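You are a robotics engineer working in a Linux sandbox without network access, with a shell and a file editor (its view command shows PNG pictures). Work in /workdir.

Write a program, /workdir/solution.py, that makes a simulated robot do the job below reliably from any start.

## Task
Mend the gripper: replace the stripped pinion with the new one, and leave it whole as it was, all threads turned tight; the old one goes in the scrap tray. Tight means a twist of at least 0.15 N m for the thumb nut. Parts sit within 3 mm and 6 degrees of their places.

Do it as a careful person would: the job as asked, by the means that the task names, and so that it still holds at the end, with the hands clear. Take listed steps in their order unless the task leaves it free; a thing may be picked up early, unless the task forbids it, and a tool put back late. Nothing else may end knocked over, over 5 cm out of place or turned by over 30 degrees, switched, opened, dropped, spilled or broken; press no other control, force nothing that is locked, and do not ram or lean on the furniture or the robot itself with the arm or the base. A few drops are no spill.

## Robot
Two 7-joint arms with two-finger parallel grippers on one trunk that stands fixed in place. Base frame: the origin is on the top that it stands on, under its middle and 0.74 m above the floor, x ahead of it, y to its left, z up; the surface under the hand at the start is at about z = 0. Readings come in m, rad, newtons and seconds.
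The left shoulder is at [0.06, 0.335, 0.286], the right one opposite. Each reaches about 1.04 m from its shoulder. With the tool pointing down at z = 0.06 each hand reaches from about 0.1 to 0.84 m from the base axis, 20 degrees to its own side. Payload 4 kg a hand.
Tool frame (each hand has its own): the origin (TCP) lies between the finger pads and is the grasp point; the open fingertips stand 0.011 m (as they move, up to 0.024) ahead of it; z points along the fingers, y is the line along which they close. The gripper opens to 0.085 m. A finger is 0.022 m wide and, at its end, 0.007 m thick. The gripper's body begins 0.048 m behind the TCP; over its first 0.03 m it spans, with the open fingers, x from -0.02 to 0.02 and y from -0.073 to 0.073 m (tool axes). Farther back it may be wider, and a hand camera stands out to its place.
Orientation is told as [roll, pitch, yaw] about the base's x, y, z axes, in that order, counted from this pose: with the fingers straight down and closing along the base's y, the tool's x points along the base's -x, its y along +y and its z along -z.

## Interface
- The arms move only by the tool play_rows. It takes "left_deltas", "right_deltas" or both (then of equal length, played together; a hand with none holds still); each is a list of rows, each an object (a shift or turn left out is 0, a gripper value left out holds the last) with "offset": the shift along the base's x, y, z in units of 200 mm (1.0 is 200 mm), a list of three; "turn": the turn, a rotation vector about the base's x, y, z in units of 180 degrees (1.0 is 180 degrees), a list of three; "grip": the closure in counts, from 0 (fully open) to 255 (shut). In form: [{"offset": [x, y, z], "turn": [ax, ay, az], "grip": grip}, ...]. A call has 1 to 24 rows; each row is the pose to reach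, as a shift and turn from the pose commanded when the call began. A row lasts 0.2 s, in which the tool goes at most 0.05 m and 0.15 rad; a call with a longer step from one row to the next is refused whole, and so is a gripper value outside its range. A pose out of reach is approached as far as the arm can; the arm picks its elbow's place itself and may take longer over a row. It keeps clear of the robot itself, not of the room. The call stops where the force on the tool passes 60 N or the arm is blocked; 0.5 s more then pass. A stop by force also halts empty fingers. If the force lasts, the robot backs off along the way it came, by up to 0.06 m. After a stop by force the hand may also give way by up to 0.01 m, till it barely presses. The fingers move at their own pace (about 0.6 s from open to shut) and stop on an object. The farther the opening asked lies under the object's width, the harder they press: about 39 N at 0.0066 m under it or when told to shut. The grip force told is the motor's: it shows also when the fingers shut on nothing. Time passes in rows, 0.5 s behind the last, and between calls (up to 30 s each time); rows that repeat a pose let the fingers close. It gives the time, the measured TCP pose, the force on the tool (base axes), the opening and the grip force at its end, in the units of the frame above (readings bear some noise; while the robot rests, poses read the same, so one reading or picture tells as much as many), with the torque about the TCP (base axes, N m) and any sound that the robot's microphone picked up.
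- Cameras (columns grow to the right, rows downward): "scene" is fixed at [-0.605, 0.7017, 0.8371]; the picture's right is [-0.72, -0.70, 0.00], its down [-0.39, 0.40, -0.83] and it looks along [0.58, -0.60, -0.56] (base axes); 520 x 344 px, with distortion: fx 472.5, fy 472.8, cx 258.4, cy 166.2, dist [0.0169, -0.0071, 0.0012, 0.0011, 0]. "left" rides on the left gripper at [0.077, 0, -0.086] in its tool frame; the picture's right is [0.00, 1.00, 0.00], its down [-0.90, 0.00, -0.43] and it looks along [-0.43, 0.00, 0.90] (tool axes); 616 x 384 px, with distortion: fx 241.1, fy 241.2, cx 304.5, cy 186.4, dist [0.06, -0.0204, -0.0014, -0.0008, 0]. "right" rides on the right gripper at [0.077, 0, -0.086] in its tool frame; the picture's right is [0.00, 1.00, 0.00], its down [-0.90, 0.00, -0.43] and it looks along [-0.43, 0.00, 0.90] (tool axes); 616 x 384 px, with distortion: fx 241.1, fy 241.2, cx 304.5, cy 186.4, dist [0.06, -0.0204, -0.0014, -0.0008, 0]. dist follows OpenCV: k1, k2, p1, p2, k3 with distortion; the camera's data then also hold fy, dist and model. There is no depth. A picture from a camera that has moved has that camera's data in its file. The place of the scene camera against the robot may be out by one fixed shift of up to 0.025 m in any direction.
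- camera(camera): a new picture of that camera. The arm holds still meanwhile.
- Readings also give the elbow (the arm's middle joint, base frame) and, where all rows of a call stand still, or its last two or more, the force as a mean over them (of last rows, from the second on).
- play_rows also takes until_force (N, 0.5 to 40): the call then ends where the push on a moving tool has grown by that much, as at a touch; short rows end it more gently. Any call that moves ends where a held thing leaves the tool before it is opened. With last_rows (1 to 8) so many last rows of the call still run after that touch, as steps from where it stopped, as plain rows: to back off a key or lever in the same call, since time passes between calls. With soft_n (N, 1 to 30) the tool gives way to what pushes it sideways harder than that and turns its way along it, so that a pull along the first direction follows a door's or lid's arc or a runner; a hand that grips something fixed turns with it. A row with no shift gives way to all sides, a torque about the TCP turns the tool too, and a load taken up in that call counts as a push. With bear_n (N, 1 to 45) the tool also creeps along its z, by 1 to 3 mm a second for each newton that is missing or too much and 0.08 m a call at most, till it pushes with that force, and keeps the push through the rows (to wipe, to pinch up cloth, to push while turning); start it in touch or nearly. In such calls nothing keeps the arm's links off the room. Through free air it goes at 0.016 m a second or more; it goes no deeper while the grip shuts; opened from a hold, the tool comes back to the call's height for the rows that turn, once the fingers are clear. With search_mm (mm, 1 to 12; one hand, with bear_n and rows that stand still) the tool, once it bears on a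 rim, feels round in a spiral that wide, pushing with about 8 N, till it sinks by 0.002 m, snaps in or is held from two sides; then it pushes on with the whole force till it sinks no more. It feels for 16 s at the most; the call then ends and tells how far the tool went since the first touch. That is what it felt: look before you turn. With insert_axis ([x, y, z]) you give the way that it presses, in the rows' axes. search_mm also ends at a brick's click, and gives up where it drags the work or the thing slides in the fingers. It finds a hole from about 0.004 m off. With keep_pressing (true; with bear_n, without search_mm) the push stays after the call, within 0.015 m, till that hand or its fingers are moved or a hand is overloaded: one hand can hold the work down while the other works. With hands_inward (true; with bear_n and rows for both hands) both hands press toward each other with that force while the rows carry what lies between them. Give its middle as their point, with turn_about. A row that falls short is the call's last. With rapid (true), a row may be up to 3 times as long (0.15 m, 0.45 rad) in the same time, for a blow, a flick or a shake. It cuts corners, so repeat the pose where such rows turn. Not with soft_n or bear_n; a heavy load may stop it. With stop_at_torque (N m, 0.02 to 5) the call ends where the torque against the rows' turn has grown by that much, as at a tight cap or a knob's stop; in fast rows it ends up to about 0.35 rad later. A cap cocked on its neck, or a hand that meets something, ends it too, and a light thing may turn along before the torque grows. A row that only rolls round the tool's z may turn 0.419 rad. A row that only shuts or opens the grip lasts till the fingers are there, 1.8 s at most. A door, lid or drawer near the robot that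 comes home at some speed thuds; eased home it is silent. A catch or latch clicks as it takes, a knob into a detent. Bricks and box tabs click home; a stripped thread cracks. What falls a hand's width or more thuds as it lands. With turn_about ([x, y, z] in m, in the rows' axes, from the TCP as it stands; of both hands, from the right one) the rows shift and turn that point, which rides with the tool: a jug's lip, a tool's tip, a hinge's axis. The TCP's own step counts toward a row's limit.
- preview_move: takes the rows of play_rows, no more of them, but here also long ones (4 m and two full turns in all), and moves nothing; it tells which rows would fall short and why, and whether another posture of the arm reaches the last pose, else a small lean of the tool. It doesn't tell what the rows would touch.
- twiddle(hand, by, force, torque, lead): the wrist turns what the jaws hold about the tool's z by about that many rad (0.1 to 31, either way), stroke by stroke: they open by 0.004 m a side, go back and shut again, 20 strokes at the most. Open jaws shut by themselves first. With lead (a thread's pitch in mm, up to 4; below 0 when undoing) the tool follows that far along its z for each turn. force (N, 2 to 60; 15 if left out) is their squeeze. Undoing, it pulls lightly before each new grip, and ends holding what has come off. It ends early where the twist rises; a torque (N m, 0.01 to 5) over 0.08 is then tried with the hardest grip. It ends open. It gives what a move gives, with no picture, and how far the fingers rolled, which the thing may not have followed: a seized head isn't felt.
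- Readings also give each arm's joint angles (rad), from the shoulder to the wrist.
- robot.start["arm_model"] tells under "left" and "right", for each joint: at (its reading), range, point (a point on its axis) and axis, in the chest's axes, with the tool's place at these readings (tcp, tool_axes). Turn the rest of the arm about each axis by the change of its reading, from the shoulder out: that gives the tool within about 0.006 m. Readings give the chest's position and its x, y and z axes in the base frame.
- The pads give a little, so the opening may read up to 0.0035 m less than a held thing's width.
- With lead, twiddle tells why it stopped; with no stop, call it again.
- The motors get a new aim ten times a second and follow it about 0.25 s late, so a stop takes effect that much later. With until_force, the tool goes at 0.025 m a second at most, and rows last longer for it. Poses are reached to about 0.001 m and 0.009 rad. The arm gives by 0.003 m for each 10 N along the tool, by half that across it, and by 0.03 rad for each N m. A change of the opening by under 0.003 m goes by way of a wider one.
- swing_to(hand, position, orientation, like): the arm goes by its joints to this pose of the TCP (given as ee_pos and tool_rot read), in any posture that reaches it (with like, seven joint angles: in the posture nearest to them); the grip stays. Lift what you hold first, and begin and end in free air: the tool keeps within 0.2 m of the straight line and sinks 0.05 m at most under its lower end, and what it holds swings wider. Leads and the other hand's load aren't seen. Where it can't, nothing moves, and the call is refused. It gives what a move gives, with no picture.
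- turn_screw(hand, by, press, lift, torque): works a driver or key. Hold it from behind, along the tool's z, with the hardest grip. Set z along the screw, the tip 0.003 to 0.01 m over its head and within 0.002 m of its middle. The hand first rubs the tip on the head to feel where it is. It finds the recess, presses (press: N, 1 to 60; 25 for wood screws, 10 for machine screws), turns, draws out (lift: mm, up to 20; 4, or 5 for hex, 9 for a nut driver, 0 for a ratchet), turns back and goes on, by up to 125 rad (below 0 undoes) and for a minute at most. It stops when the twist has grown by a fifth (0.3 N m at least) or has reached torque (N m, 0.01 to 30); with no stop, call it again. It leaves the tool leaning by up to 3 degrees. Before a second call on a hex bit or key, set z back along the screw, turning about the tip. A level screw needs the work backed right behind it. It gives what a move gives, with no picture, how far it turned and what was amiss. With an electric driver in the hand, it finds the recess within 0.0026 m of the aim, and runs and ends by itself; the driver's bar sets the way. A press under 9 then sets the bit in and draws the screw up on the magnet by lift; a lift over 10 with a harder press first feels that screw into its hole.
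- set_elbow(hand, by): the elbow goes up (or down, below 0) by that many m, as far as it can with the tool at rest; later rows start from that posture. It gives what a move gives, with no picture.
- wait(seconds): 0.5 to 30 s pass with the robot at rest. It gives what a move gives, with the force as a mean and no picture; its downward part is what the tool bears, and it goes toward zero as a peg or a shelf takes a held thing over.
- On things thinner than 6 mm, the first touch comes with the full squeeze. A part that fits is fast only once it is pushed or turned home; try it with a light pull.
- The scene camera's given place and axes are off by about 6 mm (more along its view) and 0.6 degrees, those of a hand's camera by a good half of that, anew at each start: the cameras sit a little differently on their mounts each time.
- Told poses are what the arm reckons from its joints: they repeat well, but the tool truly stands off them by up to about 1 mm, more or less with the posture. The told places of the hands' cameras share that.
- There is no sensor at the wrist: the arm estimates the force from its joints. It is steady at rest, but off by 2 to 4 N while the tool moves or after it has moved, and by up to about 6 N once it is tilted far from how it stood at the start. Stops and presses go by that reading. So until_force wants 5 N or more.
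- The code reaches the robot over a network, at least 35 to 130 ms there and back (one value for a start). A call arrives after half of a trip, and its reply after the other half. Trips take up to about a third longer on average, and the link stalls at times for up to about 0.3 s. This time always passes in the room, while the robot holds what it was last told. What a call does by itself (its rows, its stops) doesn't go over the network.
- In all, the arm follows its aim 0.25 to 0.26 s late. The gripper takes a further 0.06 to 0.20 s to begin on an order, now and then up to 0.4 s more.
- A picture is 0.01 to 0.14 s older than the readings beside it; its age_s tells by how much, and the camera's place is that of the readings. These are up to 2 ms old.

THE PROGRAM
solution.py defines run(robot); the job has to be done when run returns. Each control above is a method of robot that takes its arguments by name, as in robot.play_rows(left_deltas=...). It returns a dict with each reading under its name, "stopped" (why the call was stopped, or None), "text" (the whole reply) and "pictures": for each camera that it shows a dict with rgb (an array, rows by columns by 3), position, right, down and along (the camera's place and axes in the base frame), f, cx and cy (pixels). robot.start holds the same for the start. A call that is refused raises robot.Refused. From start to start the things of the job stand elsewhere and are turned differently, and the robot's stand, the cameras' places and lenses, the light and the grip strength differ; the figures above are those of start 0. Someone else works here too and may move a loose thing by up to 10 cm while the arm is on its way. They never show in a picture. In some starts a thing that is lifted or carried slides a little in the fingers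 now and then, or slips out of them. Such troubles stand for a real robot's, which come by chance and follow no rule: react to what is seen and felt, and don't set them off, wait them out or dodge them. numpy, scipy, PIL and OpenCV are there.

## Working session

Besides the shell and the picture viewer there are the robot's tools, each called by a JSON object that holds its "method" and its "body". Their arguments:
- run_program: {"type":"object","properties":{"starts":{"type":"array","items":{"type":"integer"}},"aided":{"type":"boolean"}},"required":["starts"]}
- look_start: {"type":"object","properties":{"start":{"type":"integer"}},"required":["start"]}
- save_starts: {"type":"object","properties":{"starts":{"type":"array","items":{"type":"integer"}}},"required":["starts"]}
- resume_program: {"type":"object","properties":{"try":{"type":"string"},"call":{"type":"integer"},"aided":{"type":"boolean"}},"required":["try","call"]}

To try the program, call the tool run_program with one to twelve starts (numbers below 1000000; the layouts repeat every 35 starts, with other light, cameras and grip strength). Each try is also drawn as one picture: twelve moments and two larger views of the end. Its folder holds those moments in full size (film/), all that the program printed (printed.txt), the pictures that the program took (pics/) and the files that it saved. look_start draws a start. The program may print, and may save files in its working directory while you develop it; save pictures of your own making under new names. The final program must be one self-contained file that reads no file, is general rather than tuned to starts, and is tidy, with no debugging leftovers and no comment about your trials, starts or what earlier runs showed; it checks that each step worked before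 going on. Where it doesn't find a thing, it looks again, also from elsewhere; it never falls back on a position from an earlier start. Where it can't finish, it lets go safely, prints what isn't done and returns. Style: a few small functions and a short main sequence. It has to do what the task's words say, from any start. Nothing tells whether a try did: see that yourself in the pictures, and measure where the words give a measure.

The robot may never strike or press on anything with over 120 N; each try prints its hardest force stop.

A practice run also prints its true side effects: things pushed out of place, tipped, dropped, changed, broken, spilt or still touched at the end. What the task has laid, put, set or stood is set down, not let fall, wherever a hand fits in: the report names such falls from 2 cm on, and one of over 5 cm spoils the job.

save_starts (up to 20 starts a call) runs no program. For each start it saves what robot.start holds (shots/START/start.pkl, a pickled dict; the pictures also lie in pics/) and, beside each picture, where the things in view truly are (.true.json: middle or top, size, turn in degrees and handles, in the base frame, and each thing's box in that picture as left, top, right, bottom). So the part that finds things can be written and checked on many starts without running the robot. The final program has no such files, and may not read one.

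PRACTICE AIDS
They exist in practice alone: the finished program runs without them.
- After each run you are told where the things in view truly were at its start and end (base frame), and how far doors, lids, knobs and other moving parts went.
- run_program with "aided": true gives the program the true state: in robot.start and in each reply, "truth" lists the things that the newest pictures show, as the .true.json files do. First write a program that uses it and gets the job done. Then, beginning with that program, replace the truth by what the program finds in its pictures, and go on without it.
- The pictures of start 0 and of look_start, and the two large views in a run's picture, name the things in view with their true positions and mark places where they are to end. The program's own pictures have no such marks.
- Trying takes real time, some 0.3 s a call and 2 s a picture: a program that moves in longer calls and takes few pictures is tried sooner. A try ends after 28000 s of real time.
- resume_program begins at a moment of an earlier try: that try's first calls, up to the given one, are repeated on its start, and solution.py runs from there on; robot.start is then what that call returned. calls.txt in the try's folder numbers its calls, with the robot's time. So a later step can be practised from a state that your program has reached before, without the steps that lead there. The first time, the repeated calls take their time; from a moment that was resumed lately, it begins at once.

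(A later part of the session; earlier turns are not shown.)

```bash
cd /workdir && cat src/h_bench.py
```

```text
# ------------------------------------------------------------------ finding and moving things

class Bench:
    """The two arms, and what they know of the things on the table."""

    def __init__(self, robot):
        self.robot, self.room = robot, Room()
        self.places = self.room.places
        self.arms = {hand: Arm(robot, hand, self.room) for hand in SIDES}
        self.fitted = {part.name for part in (*NUTS, COVER, OLD_PINION)}
        self.parked, self.blanks = set(), []
        self.fitter = self.end = None

    def use(self, hand):
        """That arm, with the other one out of its way."""
        for other in self.arms.values():
            if other.hand != hand and other.hand not in self.parked:
                other.swing(rest_pose(self.room, other.hand, other.joints))
                self.parked.add(other.hand)
        self.parked.discard(hand)
        return self.arms[hand]

    def scene(self):
        return View(self.robot.camera(camera="scene")["pictures"]["scene"], doubt=0.01)

    def survey(self):
        """Look over the table with every camera, and choose the hand that works on the gripper."""
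        arms = sorted(self.arms.values(), key=lambda arm: SIDES[arm.hand] * arm.pose.p[1])
        views = {arm: [arm.look()] for arm in arms}
        fixed = [self.scene()]
        for arm in arms:
            arm.move(arm.pose.shifted(max(HIGH - arm.pose.p[2], 0) * Z))
        for x, y, z, tilt in (0.30, 0.19, 0.40, 0.0), (0.14, 0.17, 0.42, -0.15):
            for arm in arms:
                arm.swing(pointing_down((x, SIDES[arm.hand] * y, z), np.pi, tilt))
                views[arm].append(arm.look())
        for arm in arms:
            arm.calibrate(views[arm])
        self.parked.clear()
        views = sum(views.values(), fixed + [self.scene()])
        for thing in GRIPPER, TRAY, NEW_PINION:
            self.find(thing, chain([views], self.look_round()))
            self.room.learn(views)
        _, self.end, self.fitter = min((*stance(self.room, hand), hand) for hand in SIDES)

    def look_round(self):
        """Ever new pictures, from all round."""
        for direction in -0.9, -1.7, 0.0, -2.5, 0.9:
            for hand in SIDES:
                if strain(self.room, hand, outward(hand, direction, 0.22)) < 2 * EASY:
                    self.use(hand).swing(outward(hand, direction, 0.22))
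                    yield [self.arms[hand].look(), self.scene()]

    def look_over(self, place):
        """Pictures from over a place, a near one and a wide one."""
        for height in 0.2, 0.33:
            options = {hand: viewpoint(self.room, hand, place + height * Z) for hand in SIDES}
            arm = self.use(min(options, key=lambda hand: options[hand][0] + (hand in self.parked)))
            arm.travel(options[arm.hand][1])
            yield [arm.look()]

    def find(self, thing, looks, cells=True):
        """Take the thing to be where the first of these sets of pictures that shows it does."""
        misses = sum(length(GROUND - place) < 0.03 for name, place in self.blanks if name == thing.name)
        for views in looks:
            self.room.learn(views)
            for pose in sightings(views, thing, cells & (misses < 2) & self.room.possible(thing)):
                self.places[thing.name] = pose
                return
        raise Setback(f"the {thing.name} was not found")

    def search(self, thing, place):
        """Look for a thing that has left its place, nearby at first."""
        try:
            self.find(thing, self.look_over(place), length(GROUND - place) < 0.2)
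        except Setback:
            self.find(thing, self.look_round(), length(GROUND - place) < 0.45)

    def sight(self, arm, thing):
        """Note where the hand's camera shows the thing now. Gives how far that is from where it was."""
        view, was = arm.look(), self.places[thing.name]
        pose = spot(view, thing, was, self.room.possible(thing))
        if pose is None:
            self.blanks.append((thing.name, was.p))
            self.search(thing, was.p)
            return np.inf
        self.places[thing.name] = pose
        self.room.learn([view])
        return length(pose.p - was.p)

    def inspect(self):
        """Bring the working hand over the gripper and see exactly how that stands."""
        for _ in range(5):
            arm = self.use(self.fitter)
            arm.travel(look_pose(self.places[GRIPPER.name], self.end))
            if self.sight(arm, GRIPPER) < 0.012:
                return arm
        raise Setback("the gripper could not be made out")

    def hover(self, arm, tool, height):
        """Go over a pose on the gripper and make sure that this still stands where it was seen."""
        arm.travel(tool.shifted(height * Z))
        view, was = arm.look(), self.places[GRIPPER.name]
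        pose = pin_down(view, GRIPPER, was)
        if pose is None or length(pose.p - was.p) > 0.0045 or abs(wrapped(pose.yaw - was.yaw)) > 0.04:
            raise Setback("the gripper is not where it was")

    def approach(self, thing, goals, **limits):
        """Bring a hand close to a part on the table, in a way that suits one of the goals."""
        for _ in range(6):
            pose = self.places[thing.name]
            plan = best_plan(plans(self.room, thing, site_of(thing, pose), goals, **limits), pose)
            if plan.cost > 10:
                self.blanks += 2 * [(thing.name, pose.p)]
                self.search(thing, self.places[GRIPPER.name].p)
                continue
            arm, turn = self.use(plan.hand), pose.inverse() @ plan.source

            def tool():
                return self.places[thing.name] @ turn @ plan.hold.tool
            arm.open(thing.grip.opening)
            arm.travel(backed(tool(), 0.08))
            if self.sight(arm, thing) < 0.025:
                arm.move(backed(tool(), 0.045))
                if self.sight(arm, thing) < 0.005:
                    return arm, plan, tool()
                self.withdraw(arm)
        raise Setback(f"the {thing.name} could not be made out")

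    def fetch(self, thing, goals, **limits):
        """Pick a part up from the table. Gives the arm that holds it and the pose to put it in."""
        arm, plan, tool = self.approach(thing, goals, **limits)
        self.pick(arm, plan.hold, tool)
        return arm, plan.goal

    def pick(self, arm, hold, tool):
        arm.move(backed(tool, 0.03))
        if arm.feel(tool) > 0.003:
            raise Setback(f"something is in the way of the {hold.thing.name}")
        arm.grasp(hold)
        self.lift(arm)

    def lift(self, arm):
        self.places.pop(arm.held.thing.name, None)
        self.fitted.discard(arm.held.thing.name)
        height = (arm.pose @ arm.held.tool.inverse()).p[2]
        arm.move(arm.pose.shifted(max(CARRY - height, 0) * Z), pace=0.006 if height > 0.01 else 0.02)

    def set_down(self, arm, pose):
        thing, tool = arm.held.thing, pose @ arm.held.tool
        arm.travel(tool.shifted((CARRY - pose.p[2]) * Z))
        arm.move(tool.shifted(0.03 * Z))
        if arm.feel(tool.shifted(-0.005 * Z)) > 0.013:
            self.room.free &= length(GROUND - pose.p) > thing.radius
            raise Setback(f"something is in the way of the {thing.name}")
        self.places[thing.name] = pose
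        self.let_go(arm, thing.grip.width + 0.012)

    def put_aside(self, arm, goals=None):
        """Set the held part down at the easiest of some places, by default on the table nearby."""
        def cost(option):
            step = arm.pose.step_to(option[1] @ arm.held.tool)
            return option[0] + 4 * length(step[:3]) + 0.05 * length(step[3:])

        goals = goals or resting_places(self.room, arm.held.thing, arm.hand)
        self.set_down(arm, min((ease(self.room, goal, [(arm.hand, arm.held)])[0] for goal in goals), key=cost)[1])

    def let_go(self, arm, opening):
        arm.open(opening)
        self.withdraw(arm)

    def withdraw(self, arm):
        if arm.pose.p[2] < 0.1:
            arm.move(backed(arm.pose, min(0.11 - arm.pose.p[2], 0.06)), pace=0.02)

    def tidy(self):
        """After a setback: empty the hands, take them off the work, and find what has gone astray."""
        self.blanks.clear()
        for arm in self.arms.values():
            if arm.held:
                self.lift(arm)
                self.put_aside(arm)
            elif arm.pose.p[2] < 0.1:
                self.let_go(arm, arm.opening + 0.008)
        for name, place in list(self.room.astray.items()):
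            self.search(PARTS[name], place)
            arm, _, _ = self.approach(PARTS[name], [site_of(PARTS[name], self.places[name])])
            del self.room.astray[name]
            self.withdraw(arm)
```

```bash
cd /workdir && cat src/i_job.py src/z_debug.py; cat pre.py lg.sh w.py b.py
```

```text
# ------------------------------------------------------------------ the thumb nuts

PITCH, THREAD = 0.001, 0.006
NUT_OPENING = 0.036


def over_stud(bench, nut, way):
    """The tool's pose on the seated nut at the start of a long stroke that way round, and the stroke's angle."""
    place = bench.places[GRIPPER.name].at(nut.seat) + hold_of(nut).tool.p
    _, middle, width = sweep(bench.room, bench.fitter, place)
    return pointing_down(place, middle + way * width / 2), way * width


def straddle(bench, nut):
    """Put the open fingers round a nut on its stud, across the cover, where they pass the pinion's hub."""
    arm = bench.inspect()
    seat = seat_of(bench.room, nut).pose
    if top_shows(arm.view, nut, seat.shifted(0.002 * Z)) < 0.4:
        bench.fitted.discard(nut.name)
        bench.room.astray[nut.name] = seat.p * (1, 1, 0)
        raise Setback(f"the {nut.name} has left its stud")
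    tool = min((seat @ hold_of(nut, end).tool for end in (0, np.pi)),
               key=lambda tool: strain(bench.room, arm.hand, tool.turned(0.6 * Z), tool, tool.turned(-0.6 * Z))
               + max(abs(twist(arm.hand, tool)) - 1.6, 0))
    arm.open(NUT_OPENING)
    bench.hover(arm, tool, 0.03)
    if arm.feel(tool) > 0.003:
        raise Setback(f"something is in the way of the {nut.name}")
    return arm, tool


def wrench(arm, nut, tool, angle, **limit):
    """A short stroke about a pose, bearing down so that the gripper stays put. Gives its stop, if any."""
    arm.roll_to(tool.turned(angle / 2 * Z))
    arm.shut_on(nut)
    turns = np.r_[0, 0, np.linspace(0, angle, int(abs(angle) / 0.055) + 1)]
    stop = arm.play([arm.pose.turned(-turn * Z) for turn in turns], bear_n=12, **limit)
    arm.open(NUT_OPENING)
    arm.move(arm.pose.shifted(0.01 * Z))
    return stop


def run_thread(arm, nut, tool, stroke, depth, **squeeze):
    """Spin a loose nut along so much of its thread, or until it comes off or down. Gives the last stop."""
    height, left, stop = arm.pose.p[2] - tool.p[2], depth / PITCH * 2 * np.pi, ""
    for _ in range(50):
        by = np.sign(stroke) * min(abs(stroke), left)
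        earlier, stop = stop, arm.call("twiddle", hand=arm.hand, by=by, lead=1000 * PITCH * np.sign(by), **squeeze)
        if arm.opening < nut.grip.width - 0.005:
            raise Setback(f"the fingers lost the {nut.name}")
        rolled = arm.reply.get("fingers rolled", 0)
        left, height = left - abs(rolled), max(height - PITCH * rolled / (2 * np.pi), 0)
        if "come off" in stop or (stop and earlier) or left < 0.3:
            break
        arm.roll_to(tool.shifted(height * Z))
    return stop


def unscrew(bench, nut):
    if nut.name in bench.fitted:
        arm, across = straddle(bench, nut)
        wrench(arm, nut, across, -1.1)
        tool, stroke = over_stud(bench, nut, -1)
        arm.roll_to(tool)
        if "come off" not in run_thread(arm, nut, tool, stroke, 1.6 * THREAD, force=18):
            raise Setback(f"the {nut.name} does not come off")
        arm.grasp(hold_of(nut))
        bench.lift(arm)
        bench.put_aside(arm)


def sits_right(view, hold):
    """Whether the picture shows the held part where the fingers took it."""
    pose, view.open[:] = view.tool @ hold.tool.inverse(), 1
    seen, share = fit(view, hold.thing.fine, pose, on_table(0.005, 0))
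    note(None, f"in hand {((seen.p - pose.p) @ view.tool.R * 1000).round(1)} {share:.2f}")
    return length(seen.p - pose.p) < 0.002


def screw_on(bench, nut):
    """Put the nut on its stud and spin it nearly home."""
    arm, _ = bring(bench, nut)
    tool, stroke = over_stud(bench, nut, 1)
    bench.hover(arm, tool, CARRY - nut.seat[2])
    if not sits_right(arm.view, arm.held):
        raise Setback(f"the {nut.name} has slid in the fingers")
    if arm.feel(tool.shifted((THREAD - 0.003) * Z), force=5) > 0.006:
        raise Setback(f"the {nut.name} does not go on its stud")
    arm.held = None
    bench.fitted.add(nut.name)
    run_thread(arm, nut, tool, stroke, 0.97 * THREAD, force=8, torque=0.05)
    bench.withdraw(arm)


def tighten(bench, nut):
    """Turn the nut hard until it resists several trial strokes in a row, since the torque reads noisily."""
    if nut.name not in bench.fitted:
        screw_on(bench, nut)
    arm, tool = straddle(bench, nut)
    for count in range(16):
        wrench(arm, nut, tool, 1.1, stop_at_torque=0.33)
        if count and all(wrench(arm, nut, tool, 0.35, stop_at_torque=0.22) for _ in range(4)):
            return bench.withdraw(arm)
    raise Setback(f"the {nut.name} does not get tight")


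# ------------------------------------------------------------------ the cover and the pinions

def lift_out(bench, thing, opening):
    arm = bench.inspect()
    hold = hold_of(thing, bench.end)
    tool = seat_of(bench.room, thing).pose @ hold.tool
    arm.open(opening)
    bench.hover(arm, tool, 0.04)
    bench.pick(arm, hold, tool)
    return arm


def remove_cover(bench):
    if COVER.name in bench.fitted:
        bench.put_aside(lift_out(bench, COVER, 0.052))


def tray_site(room):
    return Site(upright(room.places[TRAY.name].p + 0.004 * Z), ANY_TURN)


def take_old_pinion(bench):
    """Get the old pinion into a hand that reaches the tray, by way of the table if need be."""
    room, tray = bench.room, tray_site(bench.room)
    if OLD_PINION.name in bench.fitted:
        arm = lift_out(bench, OLD_PINION, 0.028)
        direct = ease(room, tray, [(arm.hand, arm.held)])[0][0] + detour(room, arm.hand, arm.pose.p, tray.pose.p)
        if direct < EASY:
            return arm
        onward = {plans(room, OLD_PINION, site, [tray])[0].cost: site
                  for site in resting_places(room, OLD_PINION, arm.hand, 8)}
        if direct < min(onward):
            return arm
        bench.put_aside(arm, [site for cost, site in onward.items() if cost < min(onward) + 0.3])
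    return bench.fetch(OLD_PINION, [tray])[0]


def scrap_pinion(bench):
    arm = take_old_pinion(bench)
    for _ in range(4):
        pose = ease(bench.room, tray_site(bench.room), [(arm.hand, arm.held)])[0][1]
        bench.use(arm.hand).travel((pose @ arm.held.tool).shifted(CARRY * Z))
        if bench.sight(arm, TRAY) < 0.02:
            bench.set_down(arm, upright(tray_site(bench.room).pose.p, pose.yaw))
            arm.look()
            return
    raise Setback("the tray could not be made out")


def bring(bench, thing):
    """Take a part in the working hand, by way of a place in its reach if need be."""
    bench.inspect()
    room, limits = bench.room, dict(tilts=[0.0], hands=[bench.fitter])
    for _ in range(2):
        source = site_of(thing, bench.places[thing.name])
        direct = plans(room, thing, source, [seat_of(room, thing)], **limits)[0].cost
        if direct > 1.4 * EASY:
            stages = resting_places(room, thing, bench.fitter)
            if min(plans(room, thing, source, stages), key=cost_of).cost < direct - 0.3:
                bench.set_down(*bench.fetch(thing, stages))
    return bench.fetch(thing, [seat_of(room, thing)], **limits)


def wriggles(arm, thing):
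    """Ever stronger ways to coax a part into its seat, each after it was felt not to have gone in."""
    yield
    yield arm.play([arm.pose] * 4, bear_n=8)
    for angle in (0.1, 0.2) if thing is NEW_PINION else ():
        yield arm.play([arm.pose.turned(angle * k * Z) for k in (0.5, 1, 0.5, 0, -0.5, -1, -0.5, 0)], bear_n=6)
    yield arm.play([arm.pose] * 3, bear_n=8, search_mm=3)


def insert(bench, thing, opening):
    if thing.name in bench.fitted:
        return
    arm, seat = bring(bench, thing)
    tool = seat @ arm.held.tool
    bench.hover(arm, tool, CARRY - thing.seat[2])
    arm.move(tool.shifted(0.022 * Z))
    for _ in wriggles(arm, thing):
        short = arm.feel(arm.pose.shifted((tool.p[2] - 0.008 - arm.pose.p[2]) * Z)) - 0.008
        note(None, f"short {short * 1000:.1f}")
        if short < 0.0025:
            arm.move(arm.pose.shifted(0.0008 * Z))
            bench.fitted.add(thing.name)
            return bench.let_go(arm, opening)
    raise Setback(f"the {thing.name} does not go in")


def finish(bench):
    arm = bench.inspect()
    arm.move(arm.perch(arm.pose))


# ------------------------------------------------------------------ the job

STEPS = [("look over the table", Bench.survey),
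         *[(f"take off the {nut.name}", unscrew, nut) for nut in NUTS],
         ("take off the cover", remove_cover),
         ("put the old pinion in the scrap tray", scrap_pinion),
         ("fit the new pinion", insert, NEW_PINION, 0.028),
         ("put the cover back", insert, COVER, 0.052),
         *[(f"screw the {nut.name} tight", tighten, nut) for nut in NUTS],
         ("look at the work", finish)]


def attempt(bench, step, *arguments, tries=5):
    """Do a step, and after a setback tidy up and begin it again. Tells whether it was done."""
    for count in range(tries):
        try:
            if count:
                bench.tidy()
            step(bench, *arguments)
            return True
        except Setback as setback:
            print("Setback:", setback)
            note(bench, f"SETBACK {setback}")
    return False


def run(robot):
    bench = Bench(robot)
    for index, (name, step, *arguments) in enumerate(STEPS):
        note(bench, name)
        if not attempt(bench, step, *arguments):
            bench.room.astray.clear()
            attempt(bench, Bench.tidy, tries=2)
            print("Not done:", "; ".join(name for name, *_ in STEPS[index:]))
            return
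    print("The gripper is mended.")


# ---- development only
import pickle, time, traceback, sys
_LOG = open('log.txt', 'w'); _SHOTS = []; _T = {}; _STATE = {'step': '', 't': 0, 'n': 0}
def log(*a):
    print(*a, file=_LOG); _LOG.flush()
def note(bench, name):
    if bench is None: return log('    ', name)
    _STATE['step'] = name; _STATE['bench'] = bench
    log(f"==== {name} t={_STATE['t']} cpu={time.process_time():.0f} fitter={bench.fitter}")
def _fmt(t):
    c = t.get('centre') or t.get('top')
    return f"{t['name'][:8]}{c} y{t.get('yaw') or 0:.0f}" + (f" T{t['tilt']}" if t.get('tilt') else '')
class _Robot:
    def __init__(s, r): s._r = r; s.start = r.start; s.Refused = r.Refused
    def __getattr__(s, name):
        f = getattr(s._r, name)
        def g(**k):
            try: r = f(**k)
            except s._r.Refused as e:
                log('  REFUSED', name, str(e)[:300]); raise
            _STATE['n'] += 1
            _STATE['t'] = r.get('time', _STATE['t'])
            if name == 'camera':
                _STATE['truth'] = r.get('truth'); _STATE['pic'] = r['pictures'][k['camera']]
                log(f"  #{_STATE['n']} pic {k['camera']}", *[_fmt(t) for t in r.get('truth', []) if t['name'] not in ('leaflet', 'calculator', 'hex key set', 'safety goggles') and 'centre' in t])
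            elif name == 'preview_move':
                bad = [v for kk, v in r.items() if 'fall short' in kk]
                if bad: log('  preview short', str(bad)[:200])
            else:
                h = k.get('hand') or ('left' if 'left_deltas' in k else 'right')
                opts = {a: b for a, b in k.items() if a not in ('left_deltas', 'right_deltas', 'hand', 'position', 'orientation', 'like')}
                ex = {a: b for a, b in r.items() if not a.startswith(('left_', 'right_', 'chest')) and a not in ('text', 'truth', 'pictures', 'time') and b is not None and 'joints allow' not in a}
                log(f"  #{_STATE['n']} t{r['time']} {name[:5]} {h[0]} {opts or ''} p{r[h+'_ee_pos']} r{r[h+'_tool_rot']} w{r[h+'_gripper_width']} F{r[h+'_contact_force']} Mz{r[h+'_moment'][2]} q7 {r[h+'_joint angles'][6]}", str(ex)[:330] if ex else '')
            return r
        return g
_look = Arm.look
def _look2(self):
    v = _look(self)
    if True:
        b = _STATE.get('bench')
        _SHOTS.append(dict(n=_STATE['n'], step=_STATE['step'], hand=self.hand, pic={**_STATE['pic']}, camera=tuple(v.camera), tool=tuple(getattr(v, 'tool', v.camera)), open=np.packbits(v.open > 0.5),
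            opening=self.opening, truth=_STATE.get('truth'), held=self.held and (self.held.thing.name, tuple(self.held.tool)), places={k: tuple(p) for k, p in b.places.items()}))
    return v
Arm.look = _look2
_spot = spot
def spot(view, thing, guess, allowed, *a, **k):
    p = _spot(view, thing, guess, allowed, *a, **k)
    if _SHOTS: _SHOTS[-1]['spot'] = (thing.name, tuple(guess), p and tuple(p))
    log('     spot', thing.name, guess.p.round(4), '->', p and f'{p.p.round(4)} {np.degrees(p.yaw):.1f}')
    return p
_wrench = wrench
def wrench(arm, *a, **k):
    r = _wrench(arm, *a, **k)
    log('     wrench', a[2], k)
    if a[2] > 0: arm.robot.camera(camera=arm.hand)
    return r
_run = run
def run(robot):
    try:
        _run(_Robot(robot))
    except Exception:
        traceback.print_exc(file=_LOG); print(traceback.format_exc()[-600:])
    log('end', _STATE['t'], 'cpu', time.process_time()); print('t', _STATE['t'], 'cpu', round(time.process_time()))
    b = _STATE['bench']
    pickle.dump(dict(shots=_SHOTS, free=np.packbits(b.room.free), leaflet=b.room.leaflet and tuple(b.room.leaflet), wall=b.room.wall), open('D.pkl', 'wb'))
import glob
exec(''.join(open(f).read() for f in sorted(glob.glob('/workdir/src/[a-y]_*.py'))))
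import pickle,time,json
from PIL import Image
from mont import mont
from vis0 import load
np.set_printoptions(precision=2,suppress=True,linewidth=220)
def rot(rpy): return Rotation.from_euler('xyz', rpy).as_matrix() @ TOOL_DOWN
def draw(v,rgb,pts,box=None,s=3,gamma=.7):
    im=cv2.resize((255*(rgb/255.)**gamma).astype(np.uint8),None,fx=s,fy=s,interpolation=cv2.INTER_CUBIC)
    for p in v.pixels(pts): cv2.circle(im,tuple(((p+.5)*s-.5).round().astype(int)),1,(0,255,0),-1)
    if box is not None:
        x0,y0,x1,y1=[max(0,int(b*s)) for b in box]; im=im[y0:y1,x0:x1]
    return im
from scipy.ndimage import map_coordinates
def offsets(v,img,P,N,rng=3.0):
    """sub-pixel edge positions: returns (pixel found, pixel normal, strength); tangent taken from N's perpendicular is supplied by caller"""
    q=v.pixels(P); n=N
    t=np.arange(-rng,rng+.01,.1)
    S=q[:,None]+t[None,:,None]*n[:,None]
    g=cv2.GaussianBlur(img,(0,0),.7)
    val=map_coordinates(g,[S[...,1],S[...,0]],order=3,mode='nearest')
    d=-np.gradient(val,.1,axis=1); k=d.argmax(1)
    return q+t[k][:,None]*n,d.max(1)*((k>0)&(k<len(t)-1))
from data import survey,SURV
NOM=Pose(np.array([.0768,0,-.0862]),np.column_stack([Y,unit(np.array([-.9025,0,-.4307])),unit(np.array([-.4307,0,.9025]))]))
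def calibrated(s):
    L,T=survey(s); V=[]
    for h in ('left','right'):
        vs=[View(p) for n,p in L if n==h]
        m=View([p for n,p in L if n==h][0]); m.rgb=np.mean([v.rgb for v in vs],0); m.camera=NOM
        P,q=fit(m,[('dark',pads(.0852))],upright((0,0,0)),(.009,.009,.012,0,0,0),(3,1.5))
        P,q=fit(m,[('dark',pads(.0852))],P,(.001,.001,.001,0,0,.015),(1.4,.8))
        for v in vs:
            v.camera=v.told@NOM.inverse()@P.inverse()@NOM
            v.open[(np.arange(384)[:,None]>225)&(np.abs(np.arange(616)-305)>45)]=0; v.open[355:]=0
        V+=vs
    return V+[View(p,.01) for n,p in L if n=='scene'],T
def tpose(t): return upright([*(t.get('centre') or t.get('top'))[:2],0],np.radians(t['yaw']))
def saved_room(s):
    room=Room(); room.free,L,room.wall,P=pickle.load(open(f'pics/room{s}.pkl','rb')); room.leaflet=Pose(*L); room.places={k:Pose(*v) for k,v in P.items()}
    return room
def shots(run):
    out=[]
    for d in sorted(glob.glob(f'runs/{run}*/D.pkl')):
        D=pickle.load(open(d,'rb'))
        for s in D['shots']: s['run']=d.split('/')[1]; s['D']=D; out.append(s)
    return out
def view_of(s):
    v=View(s['pic']); v.camera=Pose(*s['camera']); v.tool=Pose(*s['tool']); v.open=np.unpackbits(s['open']).reshape(384,616).astype(np.float32); return v
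def room_of(s):
    r=Room(); D=s['D']; r.free=np.unpackbits(D['free'])[:450*350].reshape(450,350)>0; r.leaflet=D['leaflet'] and Pose(*D['leaflet']); r.wall=D['wall']; r.places={k:Pose(*v) for k,v in s['places'].items()}; return r
TN={'cover':'window cover','old pinion':'stripped pinion','new pinion':'new pinion','first thumb nut':'thumb nut','second thumb nut':'thumb nut','gripper':'gripper body','scrap tray':'scrap tray'}
def true_of(s,name,near):
    c=[t for t in s['truth'] or [] if t['name']==TN[name] and 'centre' in t]
    return min(c,key=lambda t:length(np.array(t['centre'][:2])-near[:2])) if c else None
def crop(v,s,pose,outlines,half=45,sc=4,text='',gamma=.7):
    pts=np.vstack([pose.at(silhouette(v,o,pose)) for _,o in outlines]) if outlines else np.zeros((0,3))
    c=v.pixels(pose.at((0,0,.01))); c=np.clip(c,(half,half),(616-half,384-half)).round()
    im=draw(v,s['pic']['rgb'],pts,(c[0]-half,c[1]-half,c[0]+half,c[1]+half),sc,gamma).copy()
    for i,l in enumerate(text.split('\n')): cv2.putText(im,l,(3,14+14*i),0,0.45,(255,255,0),1)
    return im
def show(ims,n=4): Image.fromarray(mont(ims,n)).save('pics/a.png')
#!/bin/bash
# lg.sh run start from-pattern nlines width
f=$(ls -d runs/$1*_start$2)/log.txt
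sed -n "/$3/,\$p" $f | grep -v ' pic ' | sed -E "s/'stopped': //; s/stopped in row [0-9]+ \((left|right) hand\): the force on the tool changed.*/FORCE/; s/ \(1 is at the shoulder\)//g; s/; another posture of the arm reaches the last pose/ AP/; s/play_ //; s/, /,/g; s/0\././g" | awk '/preview short/{n++; if(n>1) next} !/preview short/{n=0} {print}' | { if [ "${4:0:1}" = "-" ]; then tail -n ${4:1}; else head -n ${4:-30}; fi; } | cut -c1-${5:-200}
import re,sys,glob,numpy as np
for f in sorted(glob.glob(f'runs/{sys.argv[1]}*/log.txt')):
    L=open(f).read().split('\n'); last=None; print(f)
    for i,l in enumerate(L):
        if '====' in l and 'screw' in l: print(l[:40])
        if ' pic ' in l:
            nuts=[(np.array(eval(a)),int(b)) for a,b in re.findall(r'thumb nu(\[[^]]*\]) y(-?\d+)',l)]
            g=re.search(r'gripper (\[[^]]*\]) y(-?\d+)',l)
            if i and 'wrench' in L[i-1] and last:
                j=max(k for k in range(i-5,i) if 'bear_n' in L[k] or 'stop_at' in L[k] and 'play' in L[k])
                p=np.array(eval(re.search(r' p(\[[^]]*\])',L[j]).group(1)))
                n=min(nuts,key=lambda n:np.linalg.norm(n[0][:2]-p[:2])); m=min(last[0],key=lambda n:np.linalg.norm(n[0][:2]-p[:2]))
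                mz=[float(re.search(r'Mz(\S+)',L[k]).group(1)) for k in (j-1,j,j+1)]
                print('   ',L[i-1].strip()[7:].replace("'stop_at_torque': ",''),'STOP' if 'stopped' in L[j] else '    ','Mz',mz,'nut z',n[0][2],'dnut %.2f'%np.radians((m[1]-n[1]+180)%360-180),'body',g and g.group(2), 'Fz',re.search(r' F\[.*?, .*?, (.*?)\]',L[j]).group(1),'w',re.search(r' w(\S+)',L[j]).group(1))
            last=(nuts,g)
        if 'twidd' in l and "'torque'" in l and ('stopped' in l or "'strokes': 2" not in l): print('    tw',re.search(r'#\d+',l).group(0),re.search(r'p\[[^]]*\]',l).group(0),l[l.index('q7')+9:][:150])
import re,sys,glob,numpy as np
for f in sorted(glob.glob(f'runs/{sys.argv[1]}*/log.txt')):
    last=None; step=''; out=[]
    for l in open(f):
        if '====' in l: step=l[5:].split(' t=')[0][:32]
        g=re.search(r'#(\d+) pic .*?gripper (\[[^]]*\]) y(-?\d+)',l)
        if g:
            cur=np.r_[eval(g.group(2)),int(g.group(3))]
            if last is not None:
                d=np.linalg.norm(cur[:3]-last[:3])*1000; a=(cur[3]-last[3]+180)%360-180
                if d>2.5 or abs(a)>1.5: out.append(f'   #{n}-{g.group(1)} {step}: {d:.0f}mm {a:.0f}deg')
            last=cur; n=g.group(1)
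    print(f); print('\n'.join(out))
```

{"method": "run_program", "body": {"starts": [2,4,7,12,17,20,23,30], "aided": true}}

```text
start 2: the program ran to its end; ended at 1104 s after 470 calls; force stops 0; side effects: none; picture: runs/024_start2/film.png
truly, at the start (base frame, m): gripper body middle [0.279, 0.457, 0.025], turned -179.0 degrees; short rack finger middle [0.259, 0.518, 0.025], turned -179.0 degrees; long rack finger middle [0.298, 0.499, 0.025], turned -179.0 degrees; new pinion middle [0.267, 0.247, 0.012], turned -9.0 degrees; window cover middle [0.279, 0.464, 0.036], turned -179.0 degrees; thumb nut middle [0.306, 0.464, 0.047], turned -179.0 degrees; thumb nut middle [0.252, 0.463, 0.047], turned -179.0 degrees; stripped pinion middle [0.279, 0.464, 0.032], turned -179.0 degrees; scrap tray top [0.601, 0.442, 0.004], turned -103.0 degrees; leaflet middle [0.459, 0.094, 0.133], turned -144.0 degrees; scrap tray middle [0.601, 0.442, 0.015], turned -103.0 degrees
truly, at the end (base frame, m): gripper body middle [0.278, 0.452, 0.025], turned -177.0 degrees; short rack finger middle [0.256, 0.512, 0.025], turned -177.0 degrees; long rack finger middle [0.295, 0.495, 0.025], turned -177.0 degrees; new pinion middle [0.278, 0.459, 0.032], turned 32.0 degrees; window cover middle [0.277, 0.459, 0.035], turned 3.0 degrees; thumb nut middle [0.304, 0.46, 0.047], turned -75.0 degrees; thumb nut middle [0.251, 0.457, 0.047], turned -72.0 degrees; stripped pinion middle [0.602, 0.442, 0.016], turned -134.0 degrees; scrap tray top [0.601, 0.441, 0.004], turned -103.0 degrees; hex key set middle [0.186, -0.314, 0.014], turned 70.0 degrees
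The gripper is mended.
t 1103.8 cpu 28

start 4: the program ran to its end; ended at 1184 s after 455 calls; force stops 0; side effects: none; picture: runs/024_start4/film.png
truly, at the start (base frame, m): gripper body middle [0.169, -0.055, 0.025], turned -16.0 degrees; short rack finger middle [0.171, -0.119, 0.025], turned -16.0 degrees; long rack finger middle [0.139, -0.09, 0.025], turned -16.0 degrees; new pinion middle [0.064, -0.229, 0.012], turned 130.0 degrees; window cover middle [0.167, -0.061, 0.036], turned -16.0 degrees; thumb nut middle [0.141, -0.054, 0.047], turned -16.0 degrees; thumb nut middle [0.193, -0.069, 0.047], turned -16.0 degrees; stripped pinion middle [0.167, -0.061, 0.032], turned -16.0 degrees; scrap tray top [0.286, 0.169, 0.004], turned -100.0 degrees; leaflet middle [0.398, -0.213, 0.133], turned -88.0 degrees; scrap tray middle [0.286, 0.169, 0.015], turned -100.0 degrees; hex key set middle [0.504, -0.64, 0.014], turned 115.0 degrees; calculator middle [0.484, 0.45, 0.01], turned -98.0 degrees
truly, at the end (base frame, m): gripper body middle [0.166, -0.048, 0.025], turned -7.0 degrees; short rack finger middle [0.178, -0.11, 0.025], turned -8.0 degrees; long rack finger middle [0.142, -0.087, 0.025], turned -7.0 degrees; new pinion middle [0.166, -0.054, 0.032], turned 173.0 degrees; window cover middle [0.166, -0.054, 0.035], turned -7.0 degrees; thumb nut middle [0.139, -0.051, 0.047], turned 100.0 degrees; thumb nut middle [0.192, -0.057, 0.047], turned 103.0 degrees; stripped pinion middle [0.285, 0.169, 0.016], turned -30.0 degrees; scrap tray top [0.286, 0.169, 0.004], turned -100.0 degrees; leaflet middle [0.398, -0.213, 0.133], turned -88.0 degrees; scrap tray middle [0.286, 0.169, 0.015], turned -100.0 degrees
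The gripper is mended.
t 1183.7 cpu 28

start 7: the program ran to its end; ended at 1293 s after 469 calls; force stops 0; side effects: none; picture: runs/024_start7/film.png
truly, at the start (base frame, m): gripper body middle [0.163, 0.151, 0.025], turned 76.0 degrees; short rack finger middle [0.227, 0.155, 0.025], turned 76.0 degrees; long rack finger middle [0.198, 0.122, 0.025], turned 76.0 degrees; window cover middle [0.169, 0.149, 0.036], turned 76.0 degrees; thumb nut middle [0.163, 0.123, 0.047], turned 76.0 degrees; thumb nut middle [0.176, 0.176, 0.047], turned 76.0 degrees; stripped pinion middle [0.169, 0.149, 0.032], turned 76.0 degrees; scrap tray top [0.243, -0.083, 0.004], turned 61.0 degrees; scrap tray middle [0.243, -0.083, 0.015], turned 61.0 degrees
truly, at the end (base frame, m): gripper body middle [0.162, 0.151, 0.025], turned 82.0 degrees; short rack finger middle [0.225, 0.162, 0.025], turned 82.0 degrees; long rack finger middle [0.2, 0.127, 0.025], turned 82.0 degrees; new pinion middle [0.169, 0.15, 0.032], turned 142.0 degrees; window cover middle [0.169, 0.151, 0.035], turned 83.0 degrees; thumb nut middle [0.165, 0.123, 0.047], turned -167.0 degrees; thumb nut middle [0.172, 0.177, 0.047], turned -165.0 degrees; stripped pinion middle [0.244, -0.083, 0.016], turned 61.0 degrees; scrap tray top [0.243, -0.083, 0.004], turned 61.0 degrees; scrap tray middle [0.243, -0.083, 0.015], turned 61.0 degrees; leaflet middle [-0.146, 0.273, 0.133], turned 91.0 degrees
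The gripper is mended.
t 1292.6 cpu 30

start 12: the program ran to its end; ended at 1172 s after 476 calls; force stops 0; side effects: none; picture: runs/024_start12/film.png
truly, at the start (base frame, m): gripper body middle [0.189, -0.079, 0.025], turned 147.0 degrees; short rack finger middle [0.205, -0.017, 0.025], turned 147.0 degrees; long rack finger middle [0.227, -0.054, 0.025], turned 147.0 degrees; new pinion middle [-0.094, 0.016, 0.012], turned -53.0 degrees; window cover middle [0.192, -0.073, 0.036], turned 147.0 degrees; thumb nut middle [0.215, -0.088, 0.047], turned 147.0 degrees; thumb nut middle [0.169, -0.059, 0.047], turned 147.0 degrees; scrap tray top [0.177, -0.387, 0.004], turned 87.0 degrees; scrap tray middle [0.177, -0.387, 0.015], turned 87.0 degrees
truly, at the end (base frame, m): gripper body middle [0.19, -0.08, 0.025], turned 148.0 degrees; short rack finger middle [0.205, -0.019, 0.025], turned 148.0 degrees; long rack finger middle [0.228, -0.055, 0.025], turned 148.0 degrees; new pinion middle [0.193, -0.075, 0.032], turned -152.0 degrees; window cover middle [0.193, -0.075, 0.035], turned 148.0 degrees; thumb nut middle [0.216, -0.089, 0.047], turned -106.0 degrees; thumb nut middle [0.17, -0.061, 0.047], turned -107.0 degrees; stripped pinion middle [0.177, -0.388, 0.016], turned 29.0 degrees; scrap tray top [0.177, -0.387, 0.004], turned 87.0 degrees
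The gripper is mended.
t 1171.6 cpu 35

start 17: the program ran to its end; ended at 1283 s after 500 calls; force stops 0; side effects: none; picture: runs/024_start17/film.png
truly, at the start (base frame, m): gripper body middle [0.226, 0.167, 0.025], turned 86.0 degrees; short rack finger middle [0.288, 0.182, 0.025], turned 86.0 degrees; long rack finger middle [0.266, 0.145, 0.025], turned 86.0 degrees; new pinion middle [0.046, 0.246, 0.012], turned 136.0 degrees; window cover middle [0.233, 0.166, 0.036], turned 86.0 degrees; thumb nut middle [0.231, 0.139, 0.047], turned 86.0 degrees; thumb nut middle [0.234, 0.193, 0.047], turned 86.0 degrees; stripped pinion middle [0.233, 0.166, 0.032], turned 86.0 degrees; scrap tray top [0.136, -0.158, 0.004], turned 110.0 degrees; scrap tray middle [0.136, -0.158, 0.015], turned 110.0 degrees
truly, at the end (base frame, m): gripper body middle [0.223, 0.167, 0.025], turned 91.0 degrees; short rack finger middle [0.283, 0.186, 0.025], turned 90.0 degrees; long rack finger middle [0.265, 0.149, 0.025], turned 91.0 degrees; new pinion middle [0.23, 0.166, 0.032], turned 149.0 degrees; window cover middle [0.23, 0.166, 0.035], turned 91.0 degrees; thumb nut middle [0.23, 0.14, 0.047], turned -166.0 degrees; thumb nut middle [0.229, 0.194, 0.047], turned -162.0 degrees; stripped pinion middle [0.138, -0.16, 0.016], turned 90.0 degrees; scrap tray top [0.136, -0.158, 0.004], turned 110.0 degrees
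Setback: the fingers missed the cover
The gripper is mended.
t 1283.4 cpu 38

start 20: the program ran to its end; ended at 1485 s after 576 calls; force stops 0; side effects: none; picture: runs/024_start20/film.png
truly, at the start (base frame, m): gripper body middle [0.133, -0.156, 0.025], turned -54.0 degrees; short rack finger middle [0.095, -0.207, 0.025], turned -54.0 degrees; long rack finger middle [0.088, -0.164, 0.025], turned -54.0 degrees; new pinion middle [-0.022, -0.137, 0.012], turned 78.0 degrees; window cover middle [0.128, -0.16, 0.036], turned -54.0 degrees; thumb nut middle [0.112, -0.138, 0.047], turned -54.0 degrees; thumb nut middle [0.144, -0.181, 0.047], turned -54.0 degrees; scrap tray top [0.018, 0.148, 0.004], turned -103.0 degrees; leaflet middle [0.341, -0.185, 0.133], turned -88.0 degrees; hex key set middle [0.454, -0.69, 0.014], turned 115.0 degrees
truly, at the end (base frame, m): gripper body middle [0.134, -0.154, 0.025], turned -52.0 degrees; short rack finger middle [0.098, -0.205, 0.025], turned -53.0 degrees; long rack finger middle [0.091, -0.165, 0.025], turned -52.0 degrees; new pinion middle [0.13, -0.158, 0.032], turned -176.0 degrees; window cover middle [0.129, -0.158, 0.035], turned -53.0 degrees; thumb nut middle [0.113, -0.137, 0.047], turned 61.0 degrees; thumb nut middle [0.146, -0.179, 0.047], turned 2.0 degrees; stripped pinion middle [0.018, 0.15, 0.016], turned -43.0 degrees; scrap tray top [0.018, 0.148, 0.004], turned -103.0 degrees; leaflet middle [0.341, -0.185, 0.133], turned -88.0 degrees
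Setback: the fingers missed the cover
The gripper is mended.
t 1484.6 cpu 35

start 23: the program ran to its end; ended at 2316 s after 1150 calls; force stops 0; side effects: none; picture: runs/024_start23/film.png
truly, at the start (base frame, m): gripper body middle [0.242, -0.175, 0.025], turned 89.0 degrees; short rack finger middle [0.303, -0.157, 0.025], turned 89.0 degrees; long rack finger middle [0.283, -0.196, 0.025], turned 89.0 degrees; new pinion middle [0.171, -0.317, 0.012], turned 51.0 degrees; window cover middle [0.249, -0.175, 0.036], turned 89.0 degrees; thumb nut middle [0.248, -0.202, 0.047], turned 89.0 degrees; thumb nut middle [0.249, -0.148, 0.047], turned 89.0 degrees; stripped pinion middle [0.249, -0.175, 0.032], turned 89.0 degrees; scrap tray top [0.323, -0.42, 0.004], turned 112.0 degrees; scrap tray middle [0.323, -0.42, 0.015], turned 112.0 degrees
truly, at the end (base frame, m): gripper body middle [0.241, -0.174, 0.025], turned 93.0 degrees; short rack finger middle [0.3, -0.151, 0.025], turned 94.0 degrees; long rack finger middle [0.283, -0.191, 0.025], turned 94.0 degrees; new pinion middle [0.171, -0.317, 0.012], turned 51.0 degrees; window cover middle [0.349, -0.037, 0.005], turned 93.0 degrees; thumb nut middle [0.349, -0.26, 0.007], turned 152.0 degrees; thumb nut middle [0.206, -0.055, 0.007], turned 157.0 degrees; stripped pinion middle [0.247, -0.174, 0.032], turned 92.0 degrees; scrap tray top [0.323, -0.42, 0.004], turned 112.0 degrees
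Setback: the old pinion slipped out of the fingers
Setback: the old pinion could not be made out
Setback: the old pinion could not be made out
Setback: the old pinion was not found
Setback: the old pinion could not be made out
Not done: put the old pinion in the scrap tray; fit the new pinion; put the cover back; screw the first thumb nut tight; screw the second thumb nut tight; look at the work
t 2315.7 cpu 137

start 30: the program ran to its end; ended at 362 s after 108 calls; force stops 0; side effects: none; picture: runs/024_start30/film.png
truly, at the start (base frame, m): gripper body middle [0.046, 0.155, 0.025], turned 107.0 degrees; short rack finger middle [0.099, 0.191, 0.025], turned 107.0 degrees; long rack finger middle [0.091, 0.148, 0.025], turned 107.0 degrees; window cover middle [0.052, 0.157, 0.036], turned 107.0 degrees; thumb nut middle [0.06, 0.131, 0.047], turned 107.0 degrees; thumb nut middle [0.044, 0.183, 0.047], turned 107.0 degrees; stripped pinion middle [0.052, 0.157, 0.032], turned 107.0 degrees; scrap tray top [0.018, -0.143, 0.004], turned 111.0 degrees
truly, at the end (base frame, m): gripper body middle [0.046, 0.155, 0.025], turned 107.0 degrees; short rack finger middle [0.099, 0.191, 0.025], turned 107.0 degrees; long rack finger middle [0.092, 0.149, 0.025], turned 107.0 degrees; new pinion middle [-0.091, 0.082, 0.012], turned -5.0 degrees; window cover middle [0.053, 0.157, 0.036], turned 107.0 degrees; thumb nut middle [-0.084, 0.189, 0.007], turned 154.0 degrees; thumb nut middle [0.045, 0.183, 0.047], turned 170.0 degrees; stripped pinion middle [0.053, 0.157, 0.032], turned 107.0 degrees; scrap tray top [0.018, -0.143, 0.004], turned 111.0 degrees; scrap tray middle [0.018, -0.143, 0.015], turned 111.0 degrees; leaflet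 middle [-0.278, 0.053, 0.133], turned 107.0 degrees
Setback: the right arm was stopped: right hand out of reach, approached as far as the arm can
Setback: the right arm was stopped: right hand out of reach, approached as far as the arm can
Setback: the right arm was stopped: right hand out of reach, approached as far as the arm can
Setback: the right arm was stopped: right hand out of reach, approached as far as the arm can
Setback: the right arm was stopped: right hand out of reach, approached as far as the arm can
Setback: the right arm was stopped: right hand out of reach, approached as far as the arm can
Setback: the right arm was stopped: right hand out of reach, approached as far as the arm can
Not done: take off the second thumb nut; take off the cover; put the old pinion in the scrap tray; fit the new pinion; put the cover back; screw the first thumb nut tight; screw the second thumb nut tight; look at the work
t 361.9 cpu 13
```

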